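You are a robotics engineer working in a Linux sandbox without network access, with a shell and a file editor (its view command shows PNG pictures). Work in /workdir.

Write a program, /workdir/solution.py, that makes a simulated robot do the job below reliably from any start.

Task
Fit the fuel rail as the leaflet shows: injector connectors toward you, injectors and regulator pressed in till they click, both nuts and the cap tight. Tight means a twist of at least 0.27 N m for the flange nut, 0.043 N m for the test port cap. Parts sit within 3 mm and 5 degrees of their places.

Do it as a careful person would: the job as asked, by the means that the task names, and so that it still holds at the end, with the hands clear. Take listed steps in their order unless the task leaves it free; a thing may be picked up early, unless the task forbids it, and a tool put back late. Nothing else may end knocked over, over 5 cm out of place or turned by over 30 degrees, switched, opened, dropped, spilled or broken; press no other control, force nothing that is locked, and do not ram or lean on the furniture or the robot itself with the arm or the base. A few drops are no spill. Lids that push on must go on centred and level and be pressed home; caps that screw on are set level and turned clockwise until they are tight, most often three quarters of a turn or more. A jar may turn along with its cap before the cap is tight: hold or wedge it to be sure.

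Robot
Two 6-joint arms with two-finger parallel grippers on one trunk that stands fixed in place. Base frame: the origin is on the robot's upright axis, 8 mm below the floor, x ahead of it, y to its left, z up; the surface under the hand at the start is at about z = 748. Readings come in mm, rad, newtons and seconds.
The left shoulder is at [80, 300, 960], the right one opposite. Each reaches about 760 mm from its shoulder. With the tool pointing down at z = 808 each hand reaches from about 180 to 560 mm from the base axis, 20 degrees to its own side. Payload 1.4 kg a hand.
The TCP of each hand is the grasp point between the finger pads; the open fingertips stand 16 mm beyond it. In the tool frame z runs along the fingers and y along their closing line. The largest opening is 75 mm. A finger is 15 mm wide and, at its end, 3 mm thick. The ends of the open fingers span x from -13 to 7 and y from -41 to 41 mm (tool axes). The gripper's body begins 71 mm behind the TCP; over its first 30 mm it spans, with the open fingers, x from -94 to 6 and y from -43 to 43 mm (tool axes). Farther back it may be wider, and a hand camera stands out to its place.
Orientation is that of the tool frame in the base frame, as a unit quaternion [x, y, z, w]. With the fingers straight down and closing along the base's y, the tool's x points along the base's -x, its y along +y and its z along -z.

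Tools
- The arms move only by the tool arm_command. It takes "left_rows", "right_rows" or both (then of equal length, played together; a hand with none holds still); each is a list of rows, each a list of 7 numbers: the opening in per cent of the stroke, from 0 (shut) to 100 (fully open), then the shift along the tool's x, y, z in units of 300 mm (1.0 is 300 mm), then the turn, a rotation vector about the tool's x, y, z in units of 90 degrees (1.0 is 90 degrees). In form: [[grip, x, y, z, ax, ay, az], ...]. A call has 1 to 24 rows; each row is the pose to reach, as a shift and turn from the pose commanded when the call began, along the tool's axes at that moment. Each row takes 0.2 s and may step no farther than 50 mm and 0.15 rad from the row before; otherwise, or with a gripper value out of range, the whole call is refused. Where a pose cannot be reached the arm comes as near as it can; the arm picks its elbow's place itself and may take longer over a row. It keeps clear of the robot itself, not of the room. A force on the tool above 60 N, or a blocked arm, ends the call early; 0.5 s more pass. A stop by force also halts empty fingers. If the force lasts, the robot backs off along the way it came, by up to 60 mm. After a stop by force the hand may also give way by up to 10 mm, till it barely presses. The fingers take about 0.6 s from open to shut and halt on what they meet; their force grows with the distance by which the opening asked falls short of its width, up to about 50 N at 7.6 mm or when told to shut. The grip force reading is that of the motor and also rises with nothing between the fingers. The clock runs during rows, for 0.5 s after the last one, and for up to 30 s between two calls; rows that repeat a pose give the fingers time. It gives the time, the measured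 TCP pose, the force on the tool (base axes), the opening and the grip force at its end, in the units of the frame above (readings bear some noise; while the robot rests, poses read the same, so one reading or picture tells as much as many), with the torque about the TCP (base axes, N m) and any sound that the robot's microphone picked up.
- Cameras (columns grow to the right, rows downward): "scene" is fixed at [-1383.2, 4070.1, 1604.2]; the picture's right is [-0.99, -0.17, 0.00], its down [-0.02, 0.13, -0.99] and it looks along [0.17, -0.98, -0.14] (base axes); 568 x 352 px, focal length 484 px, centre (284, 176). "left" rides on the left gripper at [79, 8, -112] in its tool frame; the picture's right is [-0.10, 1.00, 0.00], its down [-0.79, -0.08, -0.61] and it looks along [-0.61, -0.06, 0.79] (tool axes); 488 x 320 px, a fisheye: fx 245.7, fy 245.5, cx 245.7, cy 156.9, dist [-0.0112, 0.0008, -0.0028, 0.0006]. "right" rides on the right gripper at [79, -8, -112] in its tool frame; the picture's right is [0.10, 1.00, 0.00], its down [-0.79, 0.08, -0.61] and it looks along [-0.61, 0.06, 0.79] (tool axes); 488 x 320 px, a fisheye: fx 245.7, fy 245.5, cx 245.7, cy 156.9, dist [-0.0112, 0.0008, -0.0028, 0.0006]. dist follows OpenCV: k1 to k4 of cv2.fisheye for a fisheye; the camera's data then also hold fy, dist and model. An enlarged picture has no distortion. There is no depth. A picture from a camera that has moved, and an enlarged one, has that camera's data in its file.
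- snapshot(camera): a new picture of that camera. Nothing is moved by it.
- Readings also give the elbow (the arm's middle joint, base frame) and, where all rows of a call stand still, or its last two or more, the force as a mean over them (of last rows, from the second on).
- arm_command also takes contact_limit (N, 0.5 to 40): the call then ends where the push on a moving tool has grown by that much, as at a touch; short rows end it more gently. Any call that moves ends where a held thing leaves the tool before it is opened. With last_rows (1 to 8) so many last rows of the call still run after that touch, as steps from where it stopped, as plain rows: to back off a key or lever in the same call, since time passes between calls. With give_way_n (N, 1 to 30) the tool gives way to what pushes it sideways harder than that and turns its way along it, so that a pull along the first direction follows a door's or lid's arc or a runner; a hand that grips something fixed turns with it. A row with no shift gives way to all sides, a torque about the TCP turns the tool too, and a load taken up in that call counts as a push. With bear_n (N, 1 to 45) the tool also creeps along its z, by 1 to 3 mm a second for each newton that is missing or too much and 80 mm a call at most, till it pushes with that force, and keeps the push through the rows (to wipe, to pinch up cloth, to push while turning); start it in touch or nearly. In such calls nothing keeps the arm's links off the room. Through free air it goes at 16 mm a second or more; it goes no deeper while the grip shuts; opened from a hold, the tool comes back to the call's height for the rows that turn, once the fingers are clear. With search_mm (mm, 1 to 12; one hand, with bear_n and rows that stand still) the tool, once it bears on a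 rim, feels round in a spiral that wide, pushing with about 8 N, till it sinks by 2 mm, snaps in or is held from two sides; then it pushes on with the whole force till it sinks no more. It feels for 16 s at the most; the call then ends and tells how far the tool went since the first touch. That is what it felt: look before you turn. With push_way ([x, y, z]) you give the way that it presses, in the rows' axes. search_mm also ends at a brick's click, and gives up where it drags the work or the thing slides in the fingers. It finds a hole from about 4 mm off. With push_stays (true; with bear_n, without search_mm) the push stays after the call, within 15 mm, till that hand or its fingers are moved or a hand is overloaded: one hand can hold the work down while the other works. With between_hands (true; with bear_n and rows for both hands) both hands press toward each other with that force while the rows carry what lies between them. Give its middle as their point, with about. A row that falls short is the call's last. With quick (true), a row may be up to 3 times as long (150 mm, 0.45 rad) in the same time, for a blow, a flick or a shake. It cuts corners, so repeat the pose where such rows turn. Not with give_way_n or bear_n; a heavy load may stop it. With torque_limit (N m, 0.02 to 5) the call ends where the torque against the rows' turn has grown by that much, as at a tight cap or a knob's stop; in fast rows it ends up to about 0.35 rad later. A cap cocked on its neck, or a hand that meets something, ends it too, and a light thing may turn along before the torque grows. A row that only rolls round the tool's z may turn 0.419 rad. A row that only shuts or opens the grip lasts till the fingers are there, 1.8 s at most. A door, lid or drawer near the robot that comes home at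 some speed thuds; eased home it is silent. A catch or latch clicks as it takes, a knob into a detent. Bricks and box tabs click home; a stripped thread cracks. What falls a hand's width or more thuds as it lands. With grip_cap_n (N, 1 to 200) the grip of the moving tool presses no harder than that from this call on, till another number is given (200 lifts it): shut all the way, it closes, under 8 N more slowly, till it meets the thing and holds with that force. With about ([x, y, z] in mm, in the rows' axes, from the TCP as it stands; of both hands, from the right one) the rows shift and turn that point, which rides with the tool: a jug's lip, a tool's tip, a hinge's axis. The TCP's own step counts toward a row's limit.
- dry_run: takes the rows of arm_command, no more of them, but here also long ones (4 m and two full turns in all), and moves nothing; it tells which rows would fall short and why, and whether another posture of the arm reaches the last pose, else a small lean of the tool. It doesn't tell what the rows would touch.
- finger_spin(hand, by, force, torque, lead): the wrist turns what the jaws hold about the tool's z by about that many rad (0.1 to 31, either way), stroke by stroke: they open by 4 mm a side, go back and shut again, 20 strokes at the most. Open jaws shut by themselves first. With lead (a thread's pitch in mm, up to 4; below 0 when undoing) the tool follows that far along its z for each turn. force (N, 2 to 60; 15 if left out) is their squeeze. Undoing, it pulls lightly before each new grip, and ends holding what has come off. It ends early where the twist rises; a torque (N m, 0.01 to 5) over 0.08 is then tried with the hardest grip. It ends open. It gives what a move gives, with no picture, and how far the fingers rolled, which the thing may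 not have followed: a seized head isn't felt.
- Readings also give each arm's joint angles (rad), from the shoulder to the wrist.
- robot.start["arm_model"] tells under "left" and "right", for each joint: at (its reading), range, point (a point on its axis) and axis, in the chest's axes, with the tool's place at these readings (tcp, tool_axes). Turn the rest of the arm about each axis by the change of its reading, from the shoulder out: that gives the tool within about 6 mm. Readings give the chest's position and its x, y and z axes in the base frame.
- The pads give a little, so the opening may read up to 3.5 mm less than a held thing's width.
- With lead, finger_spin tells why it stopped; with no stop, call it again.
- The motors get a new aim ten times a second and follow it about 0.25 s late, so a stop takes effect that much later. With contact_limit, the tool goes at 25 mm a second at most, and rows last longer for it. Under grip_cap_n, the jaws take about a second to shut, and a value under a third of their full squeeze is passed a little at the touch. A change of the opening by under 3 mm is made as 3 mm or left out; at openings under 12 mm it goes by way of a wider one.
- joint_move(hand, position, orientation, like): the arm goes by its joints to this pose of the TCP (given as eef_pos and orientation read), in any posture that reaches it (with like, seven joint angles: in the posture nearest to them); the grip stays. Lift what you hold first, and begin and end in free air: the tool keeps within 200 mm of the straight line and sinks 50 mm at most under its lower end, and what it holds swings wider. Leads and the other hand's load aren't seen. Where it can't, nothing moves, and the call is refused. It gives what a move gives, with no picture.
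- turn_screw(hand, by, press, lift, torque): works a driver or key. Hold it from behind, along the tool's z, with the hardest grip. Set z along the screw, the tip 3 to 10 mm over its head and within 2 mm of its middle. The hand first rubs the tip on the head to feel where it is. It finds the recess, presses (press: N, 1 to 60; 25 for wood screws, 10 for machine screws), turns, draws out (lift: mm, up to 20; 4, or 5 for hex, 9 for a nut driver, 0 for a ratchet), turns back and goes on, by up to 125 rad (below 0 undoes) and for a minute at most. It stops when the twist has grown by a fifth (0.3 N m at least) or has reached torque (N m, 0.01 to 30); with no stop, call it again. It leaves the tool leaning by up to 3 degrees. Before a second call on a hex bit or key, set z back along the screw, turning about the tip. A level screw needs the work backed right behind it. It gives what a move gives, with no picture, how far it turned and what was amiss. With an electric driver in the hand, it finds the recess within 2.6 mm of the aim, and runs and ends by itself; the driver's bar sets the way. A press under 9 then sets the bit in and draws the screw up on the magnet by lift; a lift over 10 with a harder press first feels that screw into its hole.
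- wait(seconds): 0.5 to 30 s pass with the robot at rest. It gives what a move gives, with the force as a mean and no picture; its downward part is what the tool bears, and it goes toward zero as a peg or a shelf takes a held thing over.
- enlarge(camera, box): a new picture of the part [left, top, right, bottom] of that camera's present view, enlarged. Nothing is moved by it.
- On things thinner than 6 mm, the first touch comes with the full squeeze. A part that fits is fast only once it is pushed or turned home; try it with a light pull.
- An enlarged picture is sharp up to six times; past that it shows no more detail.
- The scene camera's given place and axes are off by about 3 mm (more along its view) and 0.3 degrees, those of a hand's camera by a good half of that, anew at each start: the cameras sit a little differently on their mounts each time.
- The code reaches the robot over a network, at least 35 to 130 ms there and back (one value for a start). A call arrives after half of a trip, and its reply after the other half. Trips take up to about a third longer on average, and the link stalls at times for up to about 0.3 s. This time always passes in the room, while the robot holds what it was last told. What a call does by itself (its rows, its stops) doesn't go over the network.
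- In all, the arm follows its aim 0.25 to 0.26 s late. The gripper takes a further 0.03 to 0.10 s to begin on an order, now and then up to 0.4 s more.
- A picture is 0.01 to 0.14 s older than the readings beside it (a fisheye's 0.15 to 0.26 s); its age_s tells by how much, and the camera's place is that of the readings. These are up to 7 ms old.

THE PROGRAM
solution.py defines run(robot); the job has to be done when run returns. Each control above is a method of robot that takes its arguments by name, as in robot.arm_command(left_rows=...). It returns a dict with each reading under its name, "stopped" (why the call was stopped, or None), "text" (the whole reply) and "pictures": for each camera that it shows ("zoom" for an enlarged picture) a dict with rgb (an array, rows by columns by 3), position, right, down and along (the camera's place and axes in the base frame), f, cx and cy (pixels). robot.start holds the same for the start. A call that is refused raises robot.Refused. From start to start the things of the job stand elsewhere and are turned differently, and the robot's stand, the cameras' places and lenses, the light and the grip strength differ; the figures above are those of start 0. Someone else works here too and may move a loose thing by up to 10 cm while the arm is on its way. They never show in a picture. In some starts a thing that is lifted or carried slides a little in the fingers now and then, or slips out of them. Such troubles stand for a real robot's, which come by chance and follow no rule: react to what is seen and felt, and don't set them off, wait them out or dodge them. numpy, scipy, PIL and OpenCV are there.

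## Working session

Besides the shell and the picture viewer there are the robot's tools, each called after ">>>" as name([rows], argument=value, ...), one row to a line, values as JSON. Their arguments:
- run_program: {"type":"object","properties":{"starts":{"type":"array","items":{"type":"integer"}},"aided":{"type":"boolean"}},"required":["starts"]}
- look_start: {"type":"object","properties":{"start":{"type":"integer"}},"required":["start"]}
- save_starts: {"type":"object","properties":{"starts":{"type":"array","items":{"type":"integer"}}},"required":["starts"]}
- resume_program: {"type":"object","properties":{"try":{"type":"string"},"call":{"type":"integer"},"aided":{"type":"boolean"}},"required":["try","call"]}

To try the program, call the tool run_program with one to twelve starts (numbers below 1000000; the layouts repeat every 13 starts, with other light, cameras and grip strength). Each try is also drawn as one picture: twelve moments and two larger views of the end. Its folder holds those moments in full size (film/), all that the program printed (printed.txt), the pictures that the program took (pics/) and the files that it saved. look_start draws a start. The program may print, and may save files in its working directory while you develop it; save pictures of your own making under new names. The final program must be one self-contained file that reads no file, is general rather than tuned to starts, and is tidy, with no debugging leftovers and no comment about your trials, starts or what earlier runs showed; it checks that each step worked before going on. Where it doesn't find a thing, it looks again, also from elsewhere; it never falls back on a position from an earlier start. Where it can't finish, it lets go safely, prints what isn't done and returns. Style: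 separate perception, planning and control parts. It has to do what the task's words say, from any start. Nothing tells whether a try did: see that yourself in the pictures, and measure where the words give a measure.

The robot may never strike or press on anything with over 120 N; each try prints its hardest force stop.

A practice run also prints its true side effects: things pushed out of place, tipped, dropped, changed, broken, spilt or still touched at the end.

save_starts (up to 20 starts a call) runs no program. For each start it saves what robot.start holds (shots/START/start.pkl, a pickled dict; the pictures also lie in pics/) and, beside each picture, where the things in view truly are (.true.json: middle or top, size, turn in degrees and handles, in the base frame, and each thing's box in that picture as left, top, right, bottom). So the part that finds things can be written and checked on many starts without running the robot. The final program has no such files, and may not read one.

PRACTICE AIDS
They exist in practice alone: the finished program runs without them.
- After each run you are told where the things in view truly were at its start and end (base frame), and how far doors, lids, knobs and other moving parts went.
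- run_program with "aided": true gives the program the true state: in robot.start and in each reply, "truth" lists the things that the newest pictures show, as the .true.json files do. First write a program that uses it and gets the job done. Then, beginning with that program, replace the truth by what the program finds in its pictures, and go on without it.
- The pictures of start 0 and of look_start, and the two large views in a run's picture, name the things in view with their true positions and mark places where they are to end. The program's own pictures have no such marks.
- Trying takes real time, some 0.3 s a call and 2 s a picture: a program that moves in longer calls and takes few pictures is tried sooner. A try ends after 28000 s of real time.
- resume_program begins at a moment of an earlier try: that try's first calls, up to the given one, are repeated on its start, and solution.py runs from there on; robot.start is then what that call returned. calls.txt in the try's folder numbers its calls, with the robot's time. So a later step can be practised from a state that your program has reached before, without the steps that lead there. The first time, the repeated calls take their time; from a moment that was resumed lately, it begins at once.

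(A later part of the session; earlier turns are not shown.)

View /workdir/runs/051_start29/film.png

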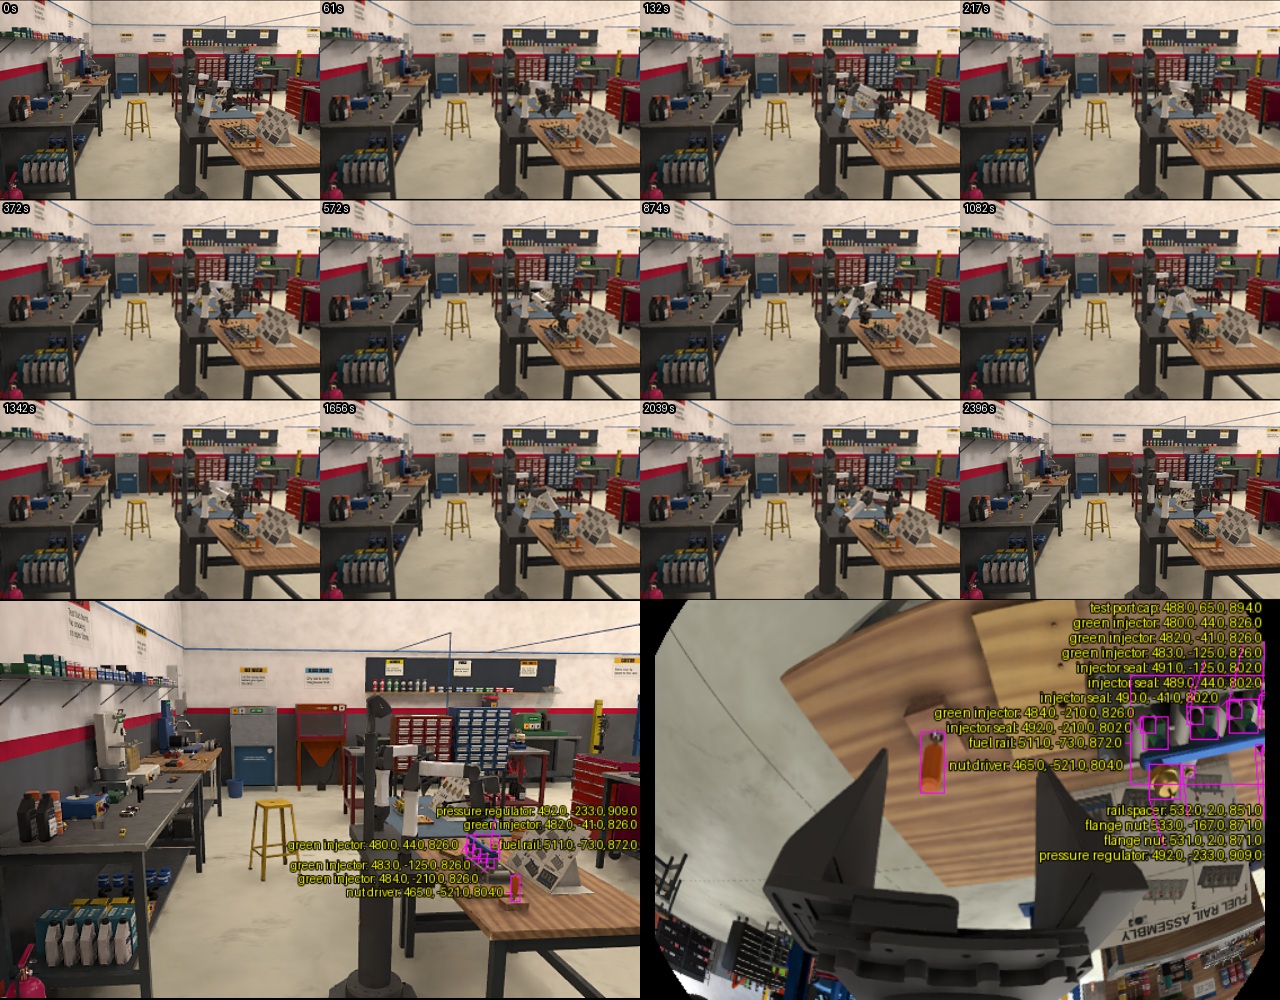

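```bash
cd /workdir && ls runs/051_start29 && cat runs/051_start29/printed.txt | head -20 && grep -E "RESULT|SETBACK|crank|twists|plan|stroke|press|CHECK" runs/051_start29/dbg.txt | cut -c1-190
```

```text
calls.txt
dbg.txt
film
film.png
log.pkl
pics
printed.txt
solution.py
state_1089.pkl
state_1119.pkl
state_983.pkl
UNDONE []
[569]  plan nut 1.50 R(34/0>35/0)
[592]  crank left 119.99999999999999 50.0
[601]   stroke h 8.32 T 0.15 13.9 [ 0.54 -0.04  0.6 ] nut true-believed [ 1.94 -2.24  7.92] yaw 69 tilt 0
[607]   stroke h 7.98 T 0.15 14.3 [ 0.4  -0.94  0.68] nut true-believed [ 1.94 -2.24  6.92] yaw -34 tilt 0
[613]   stroke h 7.55 T 0.13 12.6 [0.48 0.98 0.24] nut true-believed [ 1.94 -2.24  6.92] yaw -127 tilt 0
[619]   stroke h 7.43 T 0.12 13.9 [ 0.46 -0.13  0.83] nut true-believed [ 1.94 -2.24  6.92] yaw 128 tilt 0
[625]   stroke h 7.11 T 0.07 13.9 [ 0.3  -0.03  0.53] nut true-believed [ 1.94 -2.24  5.92] yaw 8 tilt 0
[631]   stroke h 6.33 T 0.14 12.6 [ 0.62 -1.04  0.66] nut true-believed [ 1.94 -2.24  5.92] yaw -126 tilt 0
[639]   stroke h 6.20 T 0.08 16.7 [ 0.23 -0.78  1.99] nut true-believed [ 1.94 -2.24  4.92] yaw 118 tilt 0
[645]   stroke h 5.50 T 0.15 13.9 [0.86 0.06 0.43] nut true-believed [ 1.94 -2.24  4.92] yaw 12 tilt 0
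[654]   stroke h 5.12 T 0.12 16.7 [0.35 0.26 1.11] nut true-believed [ 1.94 -2.24  4.92] yaw -105 tilt 0
[662]   stroke h 4.98 T 0.13 13.9 [0.7  1.16 0.58] nut true-believed [ 1.94 -2.24  3.92] yaw 158 tilt 0
[668]   stroke h 4.61 T 0.13 12.6 [ 0.4  -0.37  0.4 ] nut true-believed [ 1.94 -2.24  3.92] yaw 54 tilt 0
[675]   stroke h 4.17 T 0.13 16.7 [0.54 0.05 1.13] nut true-believed [ 1.94 -2.24  3.92] yaw -54 tilt 0
[681]   stroke h 3.97 T 0.16 12.9 [ 0.37 -1.07  0.76] nut true-believed [ 1.94 -2.24  2.92] yaw 175 tilt 0
[687]   stroke h 3.28 T 0.12 12.6 [0.47 0.38 0.47] nut true-believed [ 1.94 -2.24  2.92] yaw 54 tilt 0
[694]   stroke h 3.20 T 0.11 16.7 [ 0.24 -1.28  2.18] nut true-believed [ 1.94 -2.24  1.92] yaw -62 tilt 0
[700]   stroke h 2.79 T 0.16 12.9 [0.44 0.04 0.47] nut true-believed [ 1.94 -2.24  1.92] yaw 174 tilt 0
[706]   stroke h 2.36 T 0.14 12.6 [ 0.38 -0.19  0.71] nut true-believed [ 1.94 -2.24  0.92] yaw 54 tilt 0
[709] SETBACK the nut is not where it was put
[715]  crank left 119.99999999999999 49.999999999999986
[719] SETBACK the nut is not where it was put
[725]  crank left 119.99999999999999 49.999999999999986
[734]   stroke h 1.87 T 0.12 16.7 [-0.15  0.35  0.4 ] nut true-believed [ 1.94 -2.24  0.92] yaw -58 tilt 0
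[740]   stroke h 1.54 T 0.18 12.6 [ 0.55  0.69 -0.54] nut true-believed [ 1.94 -2.24  0.92] yaw -179 tilt 0
[753]   twists [ 0.   -0.   -0.05 -0.03  0.03  0.27] idle 0.12 11.9
[753]   stroke h 1.18 T 0.18 11.9 [ 0.39  1.81 -0.94] nut true-believed [ 1.94 -2.24 -0.08] yaw 61 tilt 0
[756] SETBACK the nut is not where it was put
[762]  crank left 119.99999999999999 50.0
[770]   twists [0.54 0.59] idle 0.10 12.9
[774] RESULT 0.7 mm 0.5 deg nut true-believed [ 1.94 -2.24 -0.08] yaw 39 tilt 0
[774]  plan nut 1.21 R(14/0>15/0)
[797]  crank right 119.99999999999999 15.000000000000018
[805]   stroke h 8.38 T 0.06 12.6 [ 0.47  1.34 -0.06] nut true-believed [ 1.29 -2.06  7.92] yaw 38 tilt 0
[812]   stroke h 7.55 T 0.05 12.6 [0.93 0.64 0.46] nut true-believed [ 1.29 -2.06  6.92] yaw -81 tilt 0
[818]   stroke h 7.21 T 0.06 12.6 [-0.08  1.33 -0.9 ] nut true-believed [ 1.29 -2.06  6.92] yaw 158 tilt 0
[827]   stroke h 6.91 T 0.01 17.0 [ 1.31 -0.41  2.71] nut true-believed [ 1.29 -2.06  5.92] yaw 40 tilt 0
[835]   stroke h 6.80 T 0.06 12.6 [ 1.01  0.75 -0.35] nut true-believed [ 1.29 -2.06  5.92] yaw -82 tilt 0
[842]   stroke h 6.33 T 0.07 12.6 [ 1.56  0.11 -1.24] nut true-believed [ 1.29 -2.06  5.92] yaw 158 tilt 0
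[848]   stroke h 5.92 T 0.04 12.2 [0.06 1.57 0.07] nut true-believed [ 1.29 -2.06  4.92] yaw 38 tilt 0
[855]   stroke h 5.46 T 0.06 16.7 [0.43 0.64 0.63] nut true-believed [ 1.29 -2.06  4.92] yaw -63 tilt 0
[863]   stroke h 5.30 T 0.06 13.9 [ 1.13  0.43 -0.53] nut true-believed [ 1.29 -2.06  3.92] yaw 178 tilt 0
[869]   stroke h 4.87 T 0.07 14.3 [ 0.83  0.67 -0.33] nut true-believed [ 1.29 -2.06  3.92] yaw 58 tilt 0
[875] SETBACK the right arm was stopped: stopped in row 3 (right hand): the held thing left the tool; the commanded pose is now the measured one
[881]  crank right 119.99999999999999 15.000000000000018
[885] SETBACK the manifold is not where it was
[891]  crank right 119.99999999999999 15.000000000000018
[899]   stroke h 4.26 T 0.04 13.3 [ 1.34  1.94 -1.2 ] nut true-believed [ 1.29 -2.06  3.92] yaw -64 tilt 0
[906]   stroke h 2.84 T 0.05 16.7 [0.   2.71 0.98] nut true-believed [ 1.29 -2.06  2.92] yaw -172 tilt 0
[912]   stroke h 2.42 T 0.07 14.3 [-0.4   3.24 -0.55] nut true-believed [ 1.29 -2.06  2.92] yaw 68 tilt 0
[921]   stroke h 2.02 T 0.03 17.0 [0.91 1.64 1.68] nut true-believed [ 1.29 -2.06  1.92] yaw -52 tilt 0
[927]   stroke h 1.92 T 0.09 14.6 [ 1.04  1.61 -0.35] nut true-believed [ 1.29 -2.06  1.92] yaw -172 tilt 0
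[934]   stroke h 1.49 T 0.03 16.7 [-0.09  2.12  1.68] nut true-believed [ 1.29 -2.06  1.92] yaw 69 tilt 0
[945]   twists [-0.01 -0.02  0.02 -0.04  0.02 -0.02] idle 0.05 13.9
[945]   stroke h 1.02 T 0.03 13.9 [ 1.05  2.04 -0.51] nut true-believed [ 1.29 -2.06  0.92] yaw -53 tilt 0
[958]   twists [ 0.04  0.01  0.03 -0.01 -0.01  0.03] idle 0.05 13.9
[958]   stroke h 0.64 T 0.03 13.9 [ 0.64  2.02 -0.5 ] nut true-believed [ 1.29 -2.06  0.92] yaw -173 tilt 0
[970]   twists [-0.    0.01  0.02  0.03  0.05  0.1 ] idle 0.05 13.6
[970]   stroke h 0.19 T 0.03 13.6 [ 0.3   2.32 -0.61] nut true-believed [ 1.29 -2.06 -0.08] yaw 62 tilt 0
[978]   twists [0.36 0.48 0.57] idle 0.05 16.3
[982] RESULT 0.7 mm 1.1 deg nut true-believed [ 1.29 -2.06 -0.08] yaw 38 tilt 0
[983] CHECKPOINT 983 nut cpu 86
[983]  plan cap 1.53 R(49/0>49/0)
[1008]  crank left 119.99999999999999 19.999999999999993
[1017]   stroke h 2.82 T 0.09 12.9 [0.99 0.13 0.37] cap true-believed [ 1.96 -3.28  3.15] yaw 78 tilt 0
[1022]   stroke h 2.68 T 0.08 12.9 [1.68 1.43 0.54] cap true-believed [ 1.96 -3.28  2.15] yaw -42 tilt 1
[1028]   stroke h 2.41 T 0.08 12.6 [0.98 0.7  0.87] cap true-believed [ 1.96 -3.28  2.15] yaw -162 tilt 0
[1033]   stroke h 2.15 T 0.10 12.6 [ 1.47  0.66 -0.22] cap true-believed [ 1.96 -3.28  2.15] yaw 78 tilt 0
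[1038]   stroke h 1.87 T 0.09 12.6 [ 1.    0.3  -0.02] cap true-believed [ 1.96 -3.28  2.15] yaw -43 tilt 0
[1043]   stroke h 1.60 T 0.09 12.6 [1.1  0.85 0.24] cap true-believed [ 1.96 -3.28  1.15] yaw -162 tilt 0
[1050]   stroke h 1.36 T 0.08 12.6 [0.75 0.55 1.02] cap true-believed [ 1.96 -3.28  1.15] yaw 78 tilt 0
[1055]   stroke h 1.13 T 0.10 12.6 [ 1.35  0.72 -0.3 ] cap true-believed [ 1.96 -3.28  1.15] yaw -42 tilt 0
[1060]   stroke h 0.85 T 0.04 12.6 [ 1.27 -0.63  2.02] cap true-believed [ 1.96 -3.28  1.15] yaw -162 tilt 0
[1067]   stroke h 0.60 T 0.30 12.6 [1.   1.08 0.02] cap true-believed [ 1.96 -3.28  0.15] yaw 80 tilt 0
[1072]   stroke h 0.36 T 0.26 12.9 [0.79 3.08 1.13] cap true-believed [ 1.96 -3.28  0.15] yaw 80 tilt 0
[1077]   stroke h 0.34 T -0.01 0.0 [0. 0. 0.] cap true-believed [ 1.96 -3.28  0.15] yaw 84 tilt 0
[1083]   stroke h 0.35 T 0.10 12.2 [ 1.13  5.39 -0.51] cap true-believed [ 1.96 -3.28  0.15] yaw 81 tilt 0
[1088] RESULT 0.9 mm 0.7 deg cap true-believed [ 1.96 -3.28  0.15] yaw 82 tilt 0
[1089] CHECKPOINT 1089 cap cpu 95
[1089]  plan regulator 1.17 Rw34@0,35(9/0>9/0)
[1110]   press 14 [-0.48 -0.2  -1.64 -0.08  0.24  0.07] [ 2.4  1.  16.4] 29.9
[1111]   press 20 [-0.54 -0.17 -2.67 -0.08  0.29 -0.04] [ 1.5  0.4 20.9] 29.9
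[1112]   press 27 [-1.99 -0.22 -5.51  0.02  0.96  0.05] [-0.9 -0.6 24.4] 29.9
[1118] RESULT 1.1 mm 0.4 deg regulator true-believed [ 1.29 -2.42  0.74] yaw -60 tilt 0
[1119] CHECKPOINT 1119 regulator cpu 99
```

```bash
cd /workdir && sh dev/d.sh 051_start29 704 736 | cut -c1-170; echo ...; sh dev/d.sh 051_start29 753 775 | cut -c1-170; echo ...; sh dev/d.sh 051_start29 869 900 | cut -c1-170; cat dev/d.sh; cat dev/ms.py
```

```text
[706] stroke h 2.3 T 0.1 12.6 [0.3 -0.1 0.7] nut tb [1.9 -2.2 0.9] yaw 54 tilt 0
[709] see manifold m .74 n 440 [-0.0 0.3 0.1] [0.0 0.0 -0.0]
[709] wider 0.4 0.57
[709] see nut m .47 n 69 [-0. 0. -0.6] [-0. -0. 4.1]
[709] SETBACK the nut is not where it was put
[713] see nut m .81 n 186 [0.8 1.2 -0.9] [0.4 -0.9 -0.2]
[714] see manifold m .74 n 68 [0.6 -2.3 0.6] [-0.0 -0.0 -0.0]
[715] see rail m .80 n 780 [0.3 -0.9 1.2] [-0.0 -0.2 0.0]
[715] crank left 119.9 49.999999999999986
[717] see manifold m .84 n 152 [0.1 0.1 -1.8] [0.0 0.0 -0.0]
[719] see manifold m .81 n 350 [0.5 0.0 1.6] [0.0 -0.0 -0.0]
[719] wider 0.4 0.47
[719] see nut m .44 n 138 [-0.0 0.0 -0.5] [-0. 0. -28.5]
[719] SETBACK the nut is not where it was put
[723] see nut m .79 n 193 [2.7 -2.6 -2.2] [0.1 0.0 -0.6]
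[724] see manifold m .81 n 450 [-1.2 2.4 2.3] [-0.1 -0.1 0.0]
[725] see rail m .80 n 741 [-0.8 -0.1 0.0] [0.1 -0.1 -0.0]
[725] crank left 119.9 49.999999999999986
[727] see manifold m .84 n 153 [-0.4 0.1 -2.3] [0.1 0.1 -0.1]
[729] see manifold m .82 n 284 [-0.1 0.4 -0.4] [0.2 0.1 -0.1]
[729] see nut m .75 n 116 [-0.1 0.2 -1.4] [-0. -0. -0.9]
[734] stroke h 1.8 T 0.1 16.7 [-0.1 0.3 0.4] nut tb [1.9 -2.2 0.9] yaw -58 tilt 0
...
[753] twists [0. -0. -0.0 -0.0 0.0 0.2] idle 0.1 11.9
[753] stroke h 1.1 T 0.1 11.9 [0.3 1.8 -0.9] nut tb [1.9 -2.2 -0.0] yaw 61 tilt 0
[756] see manifold m .81 n 515 [-0.1 -0.0 0.2] [-0.0 -0.0 -0.0]
[756] wider 0.5 0.55
[756] see nut m .50 n 66 [-0. 0. 0.2] [-0. 0. -6.9]
[756] SETBACK the nut is not where it was put
[760] see nut m .82 n 174 [1.9 0.0 -1.0] [-0.0 -0.0 -0.9]
[761] see manifold m .83 n 592 [-1.0 0.4 0.6] [-0.0 -0.0 -0.0]
[762] see rail m .81 n 757 [-0.0 0.6 0.6] [0.1 -0.1 -0.1]
[762] crank left 119.9 50.0
[764] see manifold m .81 n 159 [-0.0 0.3 -1.3] [-0.1 -0.0 0.0]
[766] see manifold m .82 n 316 [0.7 -0.6 0.5] [-0.0 -0.0 0.0]
[766] wider 0.3 0.76
[766] see nut m .76 n 95 [-0.3 0.6 -3.3] [-0.0 0. 0.0]
[770] twists [0.5 0.5] idle 0.1 12.9
[774] see manifold m .80 n 398 [0.4 -0.1 0.7] [-0.2 -0.1 0.1]
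[774] wider 0.6 0.74
[774] see nut m .74 n 101 [0.2 -0.0 0.6] [0.0 -0.4 8.1]
[774] RESULT 0.7 mm .5 deg nut tb [1.9 -2.2 -0.0] yaw 39 tilt 0
[774] plan nut 1.2 R(14/0>15/0)
...
[869] stroke h 4.8 T 0.0 14.3 [0.8 0.6 -0.3] nut tb [1.2 -2.0 3.9] yaw 58 tilt 0
[872] see manifold m .79 n 1015 [-0.2 0.5 0.0] [0.1 -0.2 0.1]
[872] see nut m .84 n 240 [-0.0 0. -0.4] [0. -0. -0.0]
[875] SETBACK the right arm was stopped: stopped in row 3 (right hand): the held thing left the tool; the commanded pose is now the measured one
[879] see nut m .82 n 231 [0.9 0.6 0.5] [1.4 -0.6 -0.3]
[880] see manifold m .73 n 865 [0.2 -0.5 0.5] [0.1 -0.3 0.0]
[881] see rail m .77 n 689 [0.6 -0.4 0.5] [-0.0 0.0 -0.0]
[881] crank right 119.9 15.000000000000018
[883] see manifold m .76 n 690 [1.5 -0.2 0.2] [0.0 -0.2 -0.0]
[885] wider 0.4 0.46
[885] see manifold m .44 n 1197 [-0.9 -0.2 0.1] [0.0 0.1 0.1]
[885] SETBACK the manifold is not where it was
[889] see nut m .82 n 230 [1.4 0.4 1.0] [0.4 0.0 0.1]
[890] see manifold m .75 n 969 [-0.4 -0.4 0.1] [0.0 -0.3 0.0]
[891] see rail m .75 n 673 [0.1 -0.0 0.5] [-0.0 0.0 0.0]
[891] crank right 119.9 15.000000000000018
[893] see manifold m .76 n 658 [0.3 -0.7 -0.9] [-0.0 -0.3 0.0]
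[895] wider 0.6 0.62
[895] see manifold m .61 n 1029 [1.2 0.6 1.5] [0.0 -0.1 -0.2]
[895] see nut m .86 n 242 [-0.0 -0.0 0.2] [-0. -0. -0.2]
[899] stroke h 4.2 T 0.0 13.3 [1.3 1.9 -1.2] nut tb [1.2 -2.0 3.9] yaw -64 tilt 0
# d.sh RUN_START from to : compact log
awk -v a=$2 -v b=$3 '{c=substr($1,2)+0} c>=a&&c<=b' runs/$1/dbg.txt | grep -v "^\[[0-9]*\] TEXT stopped" | sed -E 's/ +/ /g; s/\[ /[/g; s/ \]/]/g; s/m 0\./m ./; s/([0-9]\.[0-9])[0-9]+([] ])/\1\2/g; s/true-believed/tb/' | cut -c1-${W:-150}
"""ms.py RUN cols scale [from to] : overlays of measure notes"""
exec(open('/workdir/dev/vt.py').read())
R=Run(sys.argv[1]); lo,hi=(int(sys.argv[4]),int(sys.argv[5])) if len(sys.argv)>5 else (0,10**9)
sel=[int(x) for x in sys.argv[4].split(',')] if len(sys.argv)==5 else None
ims=[];lab=[];sc=float(sys.argv[3])
for e in R.log:
    c=e['call']
    if e['name'] in('snapshot','enlarge') and lo<=c<=hi and (sel is None or c in sel):
        im=cv2.resize(R.rgb(c),None,fx=sc,fy=sc,interpolation=cv2.INTER_AREA)
        im=(255*(im/255.)**float(os.environ.get('G',.7))).astype(np.uint8); L=str(c)
        for n in R.tagged('measure'):
            if n['picture'].call==c and not os.environ.get('RAW'):
                L+=' %s %.2f'%(n['fit'].kind[:4],n['match'])
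                for u,v in EdgeTrace(n['picture'],n['fit'],n['others'],7/sc).pixels: cv2.circle(im,(int(((u+.5)*sc-.5)*16),int(((v+.5)*sc-.5)*16)),12,(255,0,0) if n['fit'].kind!='manifold' else (0,80,255),-1,cv2.LINE_AA,4)
        ims.append(im); lab.append(L)
sheet(ims,int(sys.argv[2]),1,lab,flip=True)
```

```bash
cd /workdir && ls -d runs/046* runs/047*; grep -iE "cap" runs/047*/dbg.txt | grep -v see | cut -d: -f2- | cut -c1-200 | tail -50
```

```text
runs/046_start24
runs/047_start24
[674]  plan cap 1.90 R(49/0>50/0)
[693]   sight [-0.7   1.18  6.59] cap true-believed [ 1.66 -0.34  0.41] yaw -26 tilt 1
[803] CHECKPOINT 803 cap cpu 12
```

```bash
cd /workdir && python3 dev/ms.py 051_start29 4 0.7 708,709,718,719,755,756,884,885,894,895,1070,1080 && sh dev/d.sh 047_start24 694 803 | grep -v "see " | cut -c1-150 | tail -50
```

```text
[717] slips 0 slip -1 [0.1 4. -1.9] 0.1 T 0.0 12.5 yaw 35.0
[719] height [0.4 -1.0 1.5] [2.0 -0.0 2.1] yaw 35 tilt 0
[721] shut [-0.9 -0.7 2.2] 0.1 T 0.0 12.7 yaw 34.0
[722] slips 0 slip 0 [0.6 2.9 2.] -0.1 T 0.0 12.7 yaw -86.0
[724] height [0.0 -0.6 1.6] [2.0 -0.0 2.1] yaw -86 tilt 0
[726] shut [-1. -0.7 -0.5] 0.4 T -0.0 12.7 yaw -86.0
[727] slips 0 slip 1 [0.5 2.1 -0.5] 0.3 T 0.0 12.7 yaw 156.0
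[729] height [-0.1 -0.5 1.6] [2.0 -0.0 2.1] yaw 156 tilt 0
[731] shut [-0.2 -0.4 0.1] -0.1 T 0.0 12.5 yaw 156.0
[732] slips 0 slip 0 [0.6 1.6 -0.2] 0.2 T 0.0 12.5 yaw 36.0
[734] height [-0.2 -0.6 1.4] [2.0 -0.0 2.1] yaw 35 tilt 0
[738] shut [-0.6 -0.1 -1.8] 0.0 T 0.0 12.7 yaw 34.0
[739] slips 0 slip 0 [0.4 1.6 -1.2] 0.3 T 0.0 12.7 yaw -86.0
[741] height [-0.3 -0.6 1.3] [2.0 -0.0 1.1] yaw -86 tilt 0
[743] shut [-0.2 0.1 0.1] 0.0 T 0.0 12.7 yaw -88.0
[744] slips 0 slip 1 [0.5 0.5 1.] 0.2 T 0.0 12.7 yaw 154.0
[746] height [-0.3 -0.7 1.1] [2.0 -0.0 1.1] yaw 154 tilt 0
[748] shut [-0.9 -0.2 -0.8] 0.2 T -0.0 12.5 yaw 154.0
[749] slips 0 slip 36 [-0.5 2.9 -0.3] 0.1 T 0.1 12.7 yaw 70.0
[751] height [-0.4 -0.7 0.9] [2.0 -0.0 1.1] yaw 71 tilt 0
[755] shut [-1.2 -0.5 -1.2] 0.0 T 0.0 12.7 yaw 71.0
[756] slips 1 slip 119 [-1.2 5.3 -0.5] 0.4 T 0.0 12.7 yaw 71.0
[758] height [-0.4 -0.8 0.9] [2.0 -0.0 1.1] yaw 71 tilt 0
[760] shut [0.4 0.4 2.1] 0.2 T -0.0 12.7 yaw 71.0
[761] slips 2 slip 119 [0.6 -0.2 1.8] 0.7 T 0.1 12.7 yaw 70.0
[763] height [-0.4 -0.8 0.9] [2.0 -0.0 1.1] yaw 71 tilt 0
[765] shut [-0.3 0.3 2.9] -0.1 T 0.0 12.7 yaw 71.0
[766] slips 3 slip 119 [1.3 -2.3 2.6] 0.6 T 0.1 12.7 yaw 70.0
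[768] height [-0.4 -0.8 0.9] [2.0 -0.0 1.1] yaw 71 tilt 0
[770] shut [1. 0.4 2.7] 0.0 T -0.0 12.5 yaw 71.0
[771] slips 4 slip 119 [1.2 -0.5 2.3] 0.5 T 0.2 12.7 yaw 70.0
[773] height [-0.5 -0.8 1.0] [2.0 -0.0 1.1] yaw 71 tilt 0
[776] shut [-0.3 -0.1 0.] -0.0 T 0.0 12.5 yaw 71.0
[777] slips 5 slip 119 [-0.6 3.4 0.2] 0.3 T 0.1 12.7 yaw 70.0
[779] height [-0.5 -0.8 1.0] [2.0 -0.0 1.1] yaw 71 tilt 0
[782] shut [-0.4 0.7 0.3] -0.0 T -0.0 12.5 yaw 71.0
[783] slips 6 slip 119 [-1.6 5.4 -0.6] 0.3 T 0.1 12.3 yaw 70.0
[785] height [-0.4 -0.8 1.0] [2.0 -0.0 1.1] yaw 71 tilt 0
[787] shut [-0.4 0.7 0.5] -0.0 T 0.0 12.3 yaw 71.0
[788] slips 7 slip 117 [0.2 1.1 0.7] 1.1 T 0.2 12.3 yaw 69.0
[790] height [-0.4 -0.8 0.9] [2.0 -0.0 1.1] yaw 71 tilt 0
[793] shut [-1. -1. -2.] -0.1 T 0.0 12.2 yaw 71.0
[794] the left arm was stopped: stopped in row 19 (left hand): the held thing left the tool; the commanded pose is now the measured one
[794] slips 8 slip 119 [0. 0. 0.] 0.0 T 0.0 0.0 yaw 71.0
[796] height [-0.5 -0.7 1.0] [2.0 -0.0 1.1] yaw 71 tilt 0
[799] shut [-0.4 0.3 0.9] 0.0 T 0.0 12.2 yaw 71.0
[800] the left arm was stopped: stopped in row 16 (left hand): the held thing left the tool; the commanded pose is now the measured one
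[800] slips 9 slip 121 [0. 0. 0.] 0.0 T -0.0 0.0 yaw 72.0
[803] CHECKPOINT 803 cap cpu 12
[803] plan regulator 4.8 Rw40@2,28(33/33>0/0)ly413,-12 Rw34@1,38(30/0>59/0)
```

View /workdir/pics/a.png

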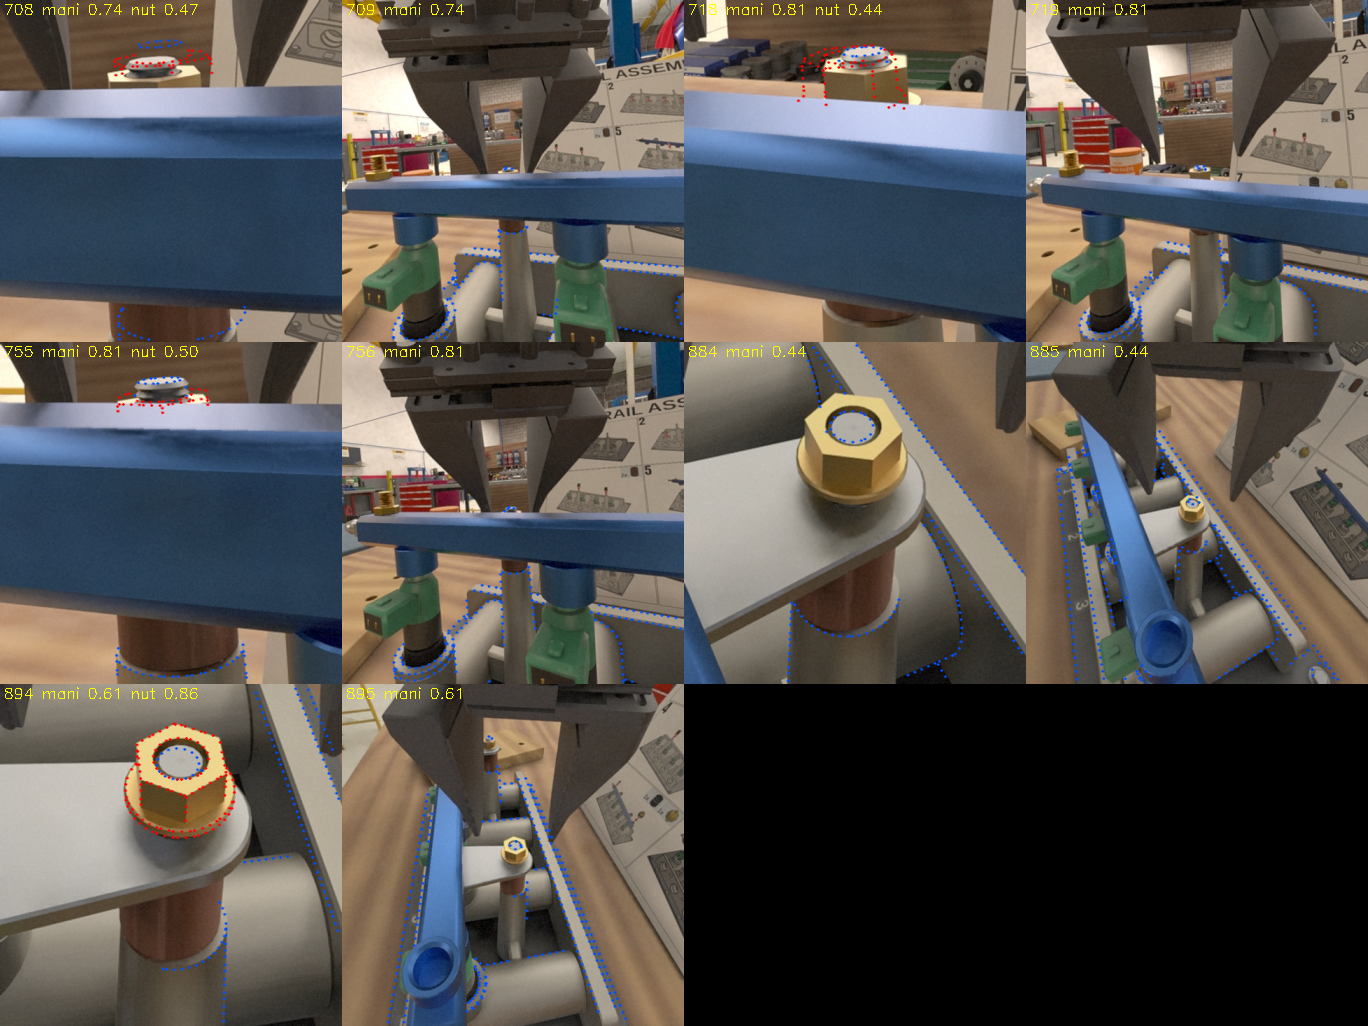

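```bash
cd /workdir && cat src/h_grasping.py
```

```text
# Points of the pad, in the tool frame, that may be laid on a part's axis.
FRONT_CORNER, PAD_TIP, BACK_CORNER = (3.3, 0, 12.5), (1, 0, 12.5), (-2.8, 0, 12.3)
PAD_MIDDLE, PAD_DEEP = (0, 0, 10), (-2, 0, 5)
BACK_OFF, HOVER = 40.0, 14.0
SIDE_GAPS = (9.0, 6.0, 3.5)
ROUND = ('seal', 'spacer', 'nut', 'cap', 'regulator')
THREADED = ('nut', 'cap')


def pinches(kind):
    """Rows of place, axes (y along the closing line), width, pad points, greatest tilt and cost."""
    level, edge = np.eye(3), (FRONT_CORNER, PAD_TIP, BACK_CORNER)
    return {
        'seal': [(9.0 * Z, level, 23.8, None, 50, 0)],
        'nut': [(7.8 * Z, level, 14.0, None, 50, 0)],
        'cap': [(12 * Z, level, 14.4, None, 90, 0)],
        'spacer': [(18 * Z, level, 19.0, None, 90, 0)],
        'regulator': [(35.8 * Z, level, 34.2, None, 100, 0), (27.5 * Z, level, 39.6, (PAD_MIDDLE, PAD_DEEP), 150, 0.3),
                      (5.5 * Z, level, 12.8, edge, 180, 0.8)],
        'injector': [(z * Z, level, 22.4, (FRONT_CORNER, PAD_MIDDLE, BACK_CORNER), 165, cost)
                     for z, cost in ((25, 0.15), (31, 0.05), (40, 0), (51, 0.1))]
        + [((-8.65, 0, 47.8), rot(2, np.pi / 2), 39.7, (PAD_MIDDLE, PAD_DEEP), 100, 0.1),
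           (72 * Z, level, 15.6, (PAD_TIP,), 90, 2.5), (11 * Z, level, 12.8, edge, 180, 0.6),
           ((-21, 0, 47.8), rot(0, np.pi / 2), 13.8, edge, 180, 0.5), ((-21, 0, 47.8), level, 17.0, edge, 180, 0.3)],
        'rail': [((0, y, 24.5), rot(2, np.pi / 2), 21.5, (PAD_MIDDLE if 30 < abs(y) < 60 else PAD_DEEP,), 70, abs(y) / 70)
                 for y in (-62, -45, -28, -15, 0, 15, 28, 45, 62)]
        + [((0, y, 24.5), rot(1, lean * DEG) @ rot(2, np.pi / 2), 24.3, (PAD_MIDDLE,), 70, 0.95)
           for y in (-20, 0, 20) for lean in (-45, 45)],
    }[kind]


def tilted_grip(place, axes, pad, tilt, turns):
    """Tool poses that lay a pad point on a place, tilted about the closing line and turned about z."""
    pad = (1 + 3.3 * np.clip(np.sin(tilt), -1, 0.7), 0, 12.5) if pad is None else pad
    return pose(place, axes @ rot(2, turns) @ rot(1, np.pi - tilt)) @ pose(-np.array(pad))


class Grips:
    """The ways to hold a part: poses of the tool in its frame, [way, turn about a round part's axis]."""

    TURNS = np.arange(0, 360, 15) * DEG

    def __init__(self, tools, widths, costs):
        self.tools, self.widths, self.costs = np.array(tools), np.array(widths), np.array(costs)

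    @staticmethod
    @lru_cache(maxsize=None)
    def of(kind, scale):
        part, rows = make(kind, np.eye(4), scale), []
        for place, axes, width, pads, most, cost in pinches(kind):
            turns = Grips.TURNS if length(place[:2]) == 0 and kind != 'rail' else np.array([0, np.pi])
            fingers = hand_balls(width * scale + np.array([3, 12, 21])).reshape(-1, 4)
            for tilt in np.arange(-most, most + 1, 15 if most > 100 else 10 if most > 50 else 5) * DEG:
                for pad in pads or [None]:
                    tools = tilted_grip(scale * np.array(place), axes, pad, tilt, turns)
                    balls = placed(tools, fingers)
                    gaps = (part.distance(balls[..., :3].reshape(-1, 3)).reshape(len(tools), -1) - fingers[:, 3]).min(axis=1)
                    fault = cost + 0.15 * (pad in (FRONT_CORNER, BACK_CORNER))
                    ways = [tools][:int(gaps.min() > 1.3)] if kind in ROUND else tools[gaps > 1.3, None]
                    rows += [(way, width * scale, fault) for way in ways]
        return Grips(*zip(*rows))

    def with_held(self, tool, width, firm):
        """These ways and, as the last one, that in which the part is being held."""
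        way = pose(axes=rot(2, Grips.TURNS[:self.tools.shape[1]])) @ tool
        return Grips([*self.tools, way], [*self.widths, width], [*self.costs, 0 if firm else 1])


def padded_hand(opening):
    """The bulk of the hand, with more to spare the farther from the fingertips."""
    balls = hand_balls(opening)
    balls[..., 3] += 0.045 * (16 - balls[..., 2])
    return balls


def reach_cost(margin):
    return np.where(margin < JOINT_MARGIN, np.inf, 4 * np.maximum(0.2 - margin, 0))


def opened(tools, gap):
    """The poses for fingers that stand off by gap: drawn back so that the lower one keeps its height."""
    back = gap * np.minimum(np.abs(tools[..., 2, 1]) / np.maximum(-tools[..., 2, 2], 0.1), 1.2)
    return tools @ pose(-np.multiply.outer(back, Z))


def rate_stances(world, model, tools, widths, things, lift):
    """The cost of each tool pose, with its way in along the fingers and its way up, and its best opening."""
    def room_at(stops, rows, opening):
        room = np.full(len(rows), 6.0)
        for stop in stops:
            free = room > 0
            balls = arm_balls(model, model.solve(stop[rows[free]])[0], padded_hand(opening[free]))
            room[free] = np.minimum(room[free], world.clearance(balls, things, 6))
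        return room

    backed, lifted = tools @ pose(-BACK_OFF * Z), shifted(tools, lift * Z)
    base = reach_cost(model.solve(np.stack([tools, backed, lifted]))[1].min(axis=0))
    rows = np.flatnonzero(np.isfinite(base) & (place_of(backed)[:, 0] > 200))
    shut = room_at([tools, shifted(tools, lift / 2 * Z), lifted], rows, widths[rows])
    rows, shut = rows[shut > 0.3], shut[shut > 0.3]
    costs, openings = np.full(len(tools), np.inf), np.zeros(len(tools))
    for gap, squeeze in zip(SIDE_GAPS, (0, 0.15, 0.5)):
        stops = [opened(tools, gap), tools @ pose(-BACK_OFF / 2 * Z), backed]
        room = np.minimum(shut, room_at(stops, rows, widths[rows] + 2 * gap))
        cost = base[rows] + squeeze + np.where(room > 0.3, 0.3 * np.maximum(3 - room, 0), np.inf)
        better = cost < costs[rows]
        costs[rows[better]], openings[rows[better]] = cost[better], widths[rows[better]] + 2 * gap
        again = room < np.minimum(shut, 3)
        rows, shut = rows[again], shut[again]
    return costs, openings


def evolve(merit, low, high, rounds=6):
    """The best row of parameters between the bounds that a random search finds, with its merit."""
    random, span = np.random.default_rng(0), np.subtract(high, low)
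    rows = random.uniform(low, high, (12000, len(span)))
    for size in 0.06 * 0.7 ** np.arange(rounds):
        best = rows[np.argsort(-merit(rows))[:20]]
        rows = np.clip(np.vstack([best, random.normal(np.repeat(best, 25, axis=0), size * span)]), low, high)
    merits = merit(rows)
    return rows[merits.argmax()], merits.max()


class Snatch:
    """The best use of one pinch on a part in a narrow place; the fingers may come in askew and turn the part."""

    def __init__(self, world, model, part, pinch):
        self.world, self.model, self.part = world, model, part
        self.place, self.axes, width, _, most, self.cost = pinch
        self.width = width * part.scale
        row, self.merit = evolve(self._merits, (-3, -np.pi, -most * DEG, -2.8, 10, -0.6, 3),
                                 (3, np.pi, most * DEG, 3.3, 15, 0.6, 12))
        (self.take_grip,), (self.held_grip,) = self._grips(row[None])
        self.opening = self.width + 2 * row[-1]

    def _grips(self, rows):
        along, turn, tilt, pad_x, pad_z, skew, _ = rows.T
        turn = turn if length(self.place[:2]) == 0 else np.pi * (turn > 0)
        frames = pose(self.part.scale * (self.place + np.outer(along, Z)), self.axes @ rot(2, turn))
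        hands = pose(axes=rot(1, np.pi - tilt)) @ pose(-np.outer(pad_x, X) - np.outer(pad_z, Z))
        return frames @ pose(axes=rot(0, skew)) @ hands, frames @ hands

    def _own_gap(self, tools, openings):
        balls = placed(tools, hand_balls(openings)[..., :-len(BODY_BALLS), :])
        return (self.part.distance(balls[..., :3].reshape(-1, 3), 20).reshape(balls.shape[:2]) - balls[..., 3]).min(axis=1)

    def _merits(self, rows):
        takes, holds = (self.part.frame @ grips for grips in self._grips(rows))
        stops = np.stack([opened(takes, rows[:, -1]), takes @ pose(-BACK_OFF / 2 * Z), takes, shifted(takes, 24 * Z),
                          takes @ pose(-BACK_OFF * Z)])
        q, margins = self.model.solve(stops)
        merits = margins.min(axis=0) - 1000
        fair = np.flatnonzero((margins.min(axis=0) > 0.8 * JOINT_MARGIN) & (axis_of(takes)[:, 2] < 0))[:900]
        if len(fair):
            *_, pad_z, skew, gap = rows[fair].T
            openings = self.width + 2 * np.outer((1, 1, 0, 0), gap)
            balls = arm_balls(self.model, q[:4, fair], padded_hand(openings))
            room = self.world.clearance(balls, self.world.without(self.part), 3).min(axis=0)
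            astride = self._own_gap(stops[0, fair], openings[0])
            lack = np.minimum([room, astride - 2, self._own_gap(holds[fair], self.width + 3) - 1], 0).sum(axis=0)
            merits[fair] = (0.6 * room + 0.3 * np.minimum(astride, 4) - 4 * skew ** 2 - 0.2 * np.maximum(pad_z - 12.5, 0)
                            - self.cost + 8 * lack)
        return merits


def press_stance(world, model, start, spot, opening, things):
    """The cost, the tool pose and the point of the tool for pressing down on a spot with the fingertips."""
    tilts = np.arange(-30, 61, 10) * DEG
    tips = np.repeat([(1 + 5 * np.sign(tilt), 0, 16) for tilt in tilts], 24, axis=0)
    tools = np.concatenate([tilted_grip(spot, np.eye(3), tip, tilt, np.arange(24) * np.pi / 12)
                            for tilt, tip in zip(tilts, tips[::24])])
    q, margins = model.solve(np.stack([tools, shifted(tools, 10 * Z), tools @ pose(-BACK_OFF * Z)]))
    room = world.clearance(arm_balls(model, q, padded_hand(opening)), things, 8).min(axis=0)
    costs = (reach_cost(margins.min(axis=0)) + np.where(room > 1, 0.1 * (8 - room), np.inf)
             + 0.5 * model.kinematics.sag(q[0]) + travel_length(start, q[0]) / 2000)
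    return costs.min(), tools[costs.argmin()], tips[costs.argmin()]


class Crank:
    """A hand's swing about an upright thread: the tool's first pose from the part's foot, and the clockwise span."""

    ANGLES = np.arange(48) * 7.5 * DEG

    def __init__(self, world, model, part, seat, held=None):
        """Begins with the held grip, if one is given; else with the grip that allows the widest swing."""
        self.opening = pinches(part.kind)[0][2] * part.scale + 13
        grips = Grips.of(part.kind, round(part.scale, 3)).tools[:, :1] if held is None else held[None, None]
        tools = pose(axes=rot(2, -self.ANGLES)) @ grips
        stops = [shifted(tools, place_of(seat.frame)), shifted(tools, part.place),
                 shifted(tools, part.place) @ pose(-BACK_OFF / 2 * Z)]
        q, margins = model.solve(np.stack(stops))
        room = world.clearance(arm_balls(model, q, padded_hand(self.opening)), world.without(part), 4).min(axis=0)
        ease = np.minimum((margins.min(axis=0) - JOINT_MARGIN) / 0.15, room / 4)
        ease = np.minimum.accumulate([np.roll(ease, -steps, axis=1) for steps in range(17)], axis=0)
        spans = self.ANGLES[(ease[1:] > 0).sum(axis=0)]
        merits = spans + 0.3 * np.clip(ease[[0, 8]], 0, 1).mean(axis=0) - 0.5 * axis_of(tools)[..., 2]
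        best = np.unravel_index(merits.argmax() if held is None else 0, merits.shape)
        self.grip, self.span, self.merit = tools[best], spans[best], merits[best]

    def tools(self, foot, angles=0.0, lead=0.0):
        """The tool's poses at these angles, going down by lead for each turn."""
        return pose(foot - np.multiply.outer(angles * lead / (2 * np.pi), Z), rot(2, -angles)) @ self.grip


def lying_injector(side):
    """The pose of an injector that lies on one side with its middle over the origin."""
    return pose((-40, 0, 11.2), rot(1, np.pi / 2) @ rot(2, side * 95.5 * DEG))


def flat_spots(world, part, radius):
    """Free, level places between and on the things."""
    others, spots = world.without(part), level_grid((260, -600), (620, 600), 12, 0)
    spots = world.ground(spots[world.over_table(spots)])
    rims = world.ground((spots[:, None] + ring_points(radius, [0], 8)).reshape(-1, 3)).reshape(len(spots), 8, 3)
    spots = spots[(np.abs(rims[..., 2] - spots[:, 2:]).max(axis=1) < 1.5) & (world.manifold.distance(spots) > 3)]
    room = np.min([thing.distance(spots + 30 * Z, 100) for thing in others if 'block' not in thing.kind], axis=0)
    for block in world.of_kind('seal block', 'parts block'):
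        bumps = [thing.place for thing in load_of(block)]
        holes = block.point(INJECTOR_HOLES if block.kind == 'seal block' else [REGULATOR_HOLE])
        room = np.minimum(room, length(spots[:, None] - np.vstack([bumps, holes] if radius < 30 else bumps)).min(axis=1) + 8)
    spots, room = spots[room > radius + 18], room[room > radius + 18]
    return spots[summits(spots, np.minimum(room, radius + 50) / 150 + 3 - length(spots[:, :2] - (360, 0)) / 300, 85, 12)]


class Berth:
    """A pose at which a part may be set down, at a fee; it goes by depth into or onto its host."""

    def __init__(self, frame, fee=0.0, host=None, depth=0.0):
        self.frame, self.fee, self.host, self.depth = frame, fee, host, depth

    @property
    def mouth(self):
        return place_of(self.frame) + self.depth * Z

    def holds(self, part):
        """Whether the part is in this berth, however far it is turned or pushed home."""
        offset = part.place - place_of(self.frame)
        return self.depth > 0 and length(offset[:2]) < 5 and -5 < offset[2] < self.depth and axis_of(part.frame)[2] > 0.94


def stations(world, part, seat):
    """Berths at which a part may be put down to be taken up anew."""
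    scale, yaws = world.scale, pose(axes=rot(2, np.arange(12) * np.pi / 6))

    def lying(rests, fee):
        return [Berth(pose(spot) @ yaw @ pose(scale * place_of(rest), axes_of(rest)), fee)
                for spot in flat_spots(world, part, 34) for rest in rests for yaw in yaws]

    def empty(place):
        return all(length((thing.place - place)[:2]) > 25 for thing in world.of_kind(part.kind) if thing is not part)

    if part.kind == 'injector':
        holes = [(block, block.point(hole - NOZZLE * Z), 0.9) for block in world.of_kind('seal block')
                 for hole in INJECTOR_HOLES]
        holes += [(world.manifold, place, 0.4 if length(place - place_of(seat.frame)) > 5 else -0.4)
                  for place in world.manifold.point(SEATS['injector'])]
        return lying([lying_injector(side) for side in (-1, 1)], 0.1) + [
            Berth(pose(place) @ yaw, fee, host, seat.depth) for host, place, fee in holes if empty(place) for yaw in yaws]
    if part.kind == 'regulator':
        return lying([pose((-27.5, 0, 19.8), rot(1, np.pi / 2))], 1.0) + [
            Berth(pose(block.point(REGULATOR_HOLE - SPIGOT * Z)), 0.3, block, seat.depth)
            for block in world.of_kind('parts block')]
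    if part.kind == 'rail':
        rails = [part.at(shifted(part.frame, shift) @ pose(axes=rot(2, turn * DEG)))
                 for shift in level_grid((-90, -40), (60, 40), 30, 0) for turn in (0, 170, 180, 190)]
        return [Berth(rail.frame, 0.5) for rail in rails if world.over_table(rail.point(np.outer(BOSS_Y, Y))).all()
                and min(thing.distance(rail.balls()[:, :3]).min() for thing in world.without(part)) > 18][::3]
    return [Berth(pose(spot) @ yaw, 0.1) for spot in flat_spots(world, part, 15) for yaw in yaws[:1 + (part.kind == 'nut')]]


class Hop:
    """One arm takes a part up in one grip and sets it down at a berth."""

    def __init__(self, side, width, firm, take, put, berth):
        self.side, self.width, self.firm, self.berth = side, width, firm, berth
        (self.take_grip, self.take_opening), (self.put_grip, self.put_opening) = take, put
        self.held_grip = self.take_grip


class Relay:
    """Finds the cheapest chain of hops that brings a part to one of some berths, the goals.

    Costs are first guessed from reach alone, and worked out only for the places of the best chain.
    """

    def __init__(self, world, models, part, goals, held=None):
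        """held: the side, the tool's pose in the part's frame, the width and firmness, if the part is in a hand."""
        self.world, self.models, self.part, self.goals = world, models, part, goals
        self.grips = Grips.of(part.kind, round(part.scale, 3))
        if held:
            self.grips = self.grips.with_held(*held[1:])
        self.berths, self.rated = [], {}
        self.costs = {side: np.zeros((0, len(self.grips.costs))) for side in models}
        self._add([Berth(part.frame, depth=10), *goals])
        for side in models if held else ():
            self.costs[side][0], self.rated[side, 0] = np.inf, np.zeros((2, len(self.grips.costs)), int)
            self.costs[side][0, -1] = 0 if side == held[0] else np.inf

    def _guess(self, side, frame):
        tools = frame @ self.grips.tools
        costs = np.full(tools.shape[:2], np.inf)
        fair = (axis_of(tools)[..., 2] < 0.1) & (length(place_of(tools) - self.models[side].kinematics.base) < 790)
        fair[fair] = (placed(tools[fair], BODY_BALLS) @ [0, 0, 1, -1]).min(axis=-1) > self.world.table + 5
        tilt = angle_between(axis_of(tools[fair]), -Z)
        costs[fair] = (reach_cost(self.models[side].solve(tools[fair])[1]) + 0.3 * tilt ** 2
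                       + 0.6 * np.abs(axis_of(tools[fair], 1)[:, 2]))
        return costs

    def _add(self, berths):
        self.berths += berths
        for side, costs in self.costs.items():
            self.costs[side] = np.vstack([costs] + [self._guess(side, berth.frame).min(axis=1) for berth in berths])

    def _rate(self, side, place):
        frame, model = self.berths[place].frame, self.models[side]
        costs = self._guess(side, frame)
        openings = np.zeros(costs.shape)
        ways, turns = np.nonzero(np.isfinite(costs))
        tools = frame @ self.grips.tools[ways, turns]
        exact, openings[ways, turns] = rate_stances(self.world, model, tools, self.grips.widths[ways],
                                                    self.world.without(self.part), self.berths[place].depth + HOVER)
        q, margins = model.solve(tools)
        pressed = place == 1 and self.part.kind in ('injector', 'regulator')
        costs[ways, turns] += exact - reach_cost(margins) + 0.2 * pressed * model.kinematics.sag(q)
        if self.part.kind == 'nut' and place == 0:
            costs[:, np.arange(len(Grips.TURNS)) % 4 > 0] = np.inf
        if self.part.kind in THREADED and place == 1:
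            stroke = np.cumprod([np.roll(costs, turns, axis=1) < 1.5 for turns in range(1, 9)], axis=0)
            costs += np.tensordot([0.6, 0.4, 0.3, 0.2, 0.05, 0.05, 0.05, 0.05], 1 - stroke, 1)
        best = costs.argmin(axis=1)
        self.costs[side][place] = costs.min(axis=1)
        self.rated[side, place] = best, openings[np.arange(len(best)), best]

    def _chain(self):
        """The cheapest chain by the present costs, as rows of side, way, place and next place."""
        fees = np.array([berth.fee for berth in self.berths])
        to_go = np.full(len(fees), np.inf)
        to_go[1:1 + len(self.goals)] = 0
        steps = {}
        for _ in range(5):
            for side, costs in self.costs.items():
                onward = costs + (to_go + fees)[:, None]
                onward[0] = np.inf
                goals = onward.argmin(axis=0)
                total = 1 + costs + onward.min(axis=0) + self.grips.costs
                ways, least = total.argmin(axis=1), total.min(axis=1)
                for place in np.flatnonzero(least < to_go):
                    to_go[place], steps[place] = least[place], (side, ways[place], place, goals[ways[place]])
        chain = [steps[0]] if 0 in steps else []
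        while chain and chain[-1][3] in steps:
            chain.append(steps[chain[-1][3]])
        return to_go[0], chain

    def _search(self):
        while True:
            cost, chain = self._chain()
            unrated = [(side, place) for side, _, *places in chain for place in places if (side, place) not in self.rated]
            if not unrated:
                return cost, chain
            self._rate(*min(unrated, key=lambda pair: pair[1]))

    def _stance(self, side, way, place):
        turns, openings = self.rated[side, place]
        return self.grips.tools[way, turns[way]], openings[way]

    def taking_cost(self):
        for side in self.models:
            self._rate(side, 0)
        return min((costs[0] + self.grips.costs).min() for costs in self.costs.values())

    def plan(self, good_enough=2.2):
        """The cost and the hops; none if there is no chain."""
        cost, chain = self._search()
        if cost > good_enough and len(self.goals) == 1:
            self._add(stations(self.world, self.part, self.berths[1]))
            cost, chain = self._search()
        return cost, [Hop(side, self.grips.widths[way], self.grips.costs[way] < 1, self._stance(side, way, place),
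                          self._stance(side, way, goal), self.berths[goal])
                      for side, way, place, goal in chain]


def plan_hops(world, models, part, goals, held=None):
    """The cost and the hops of the best chain; it begins with a snatch where no common grip will do."""
    cost, hops = Relay(world, models, part, goals, held).plan()
    if held or part.kind == 'rail' or hops and hops[0].firm:
        return cost, hops
    snatches = [(side, Snatch(world, model, part, pinch)) for side, model in models.items() for pinch in pinches(part.kind)
                if length(part.middle - model.kinematics.base) < 800]
    for side, snatch in sorted(snatches, key=lambda option: -option[1].merit)[:4]:
        dbg('  snatch', side, '%.1f w%.0f' % (snatch.merit, snatch.width / part.scale), length(difference(snatch.take_grip, snatch.held_grip)[3:]) // DEG)  #dev
        if snatch.merit > (0 if hops else -2.5):
            held = side, snatch.held_grip, snatch.width, snatch.cost < 1
            snatched = Relay(world, models, part, goals, held).plan()
            for first in snatched[1][:1]:
                first.take_grip, first.take_opening = snatch.take_grip, snatch.opening
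                return snatched
    return cost, hops
```

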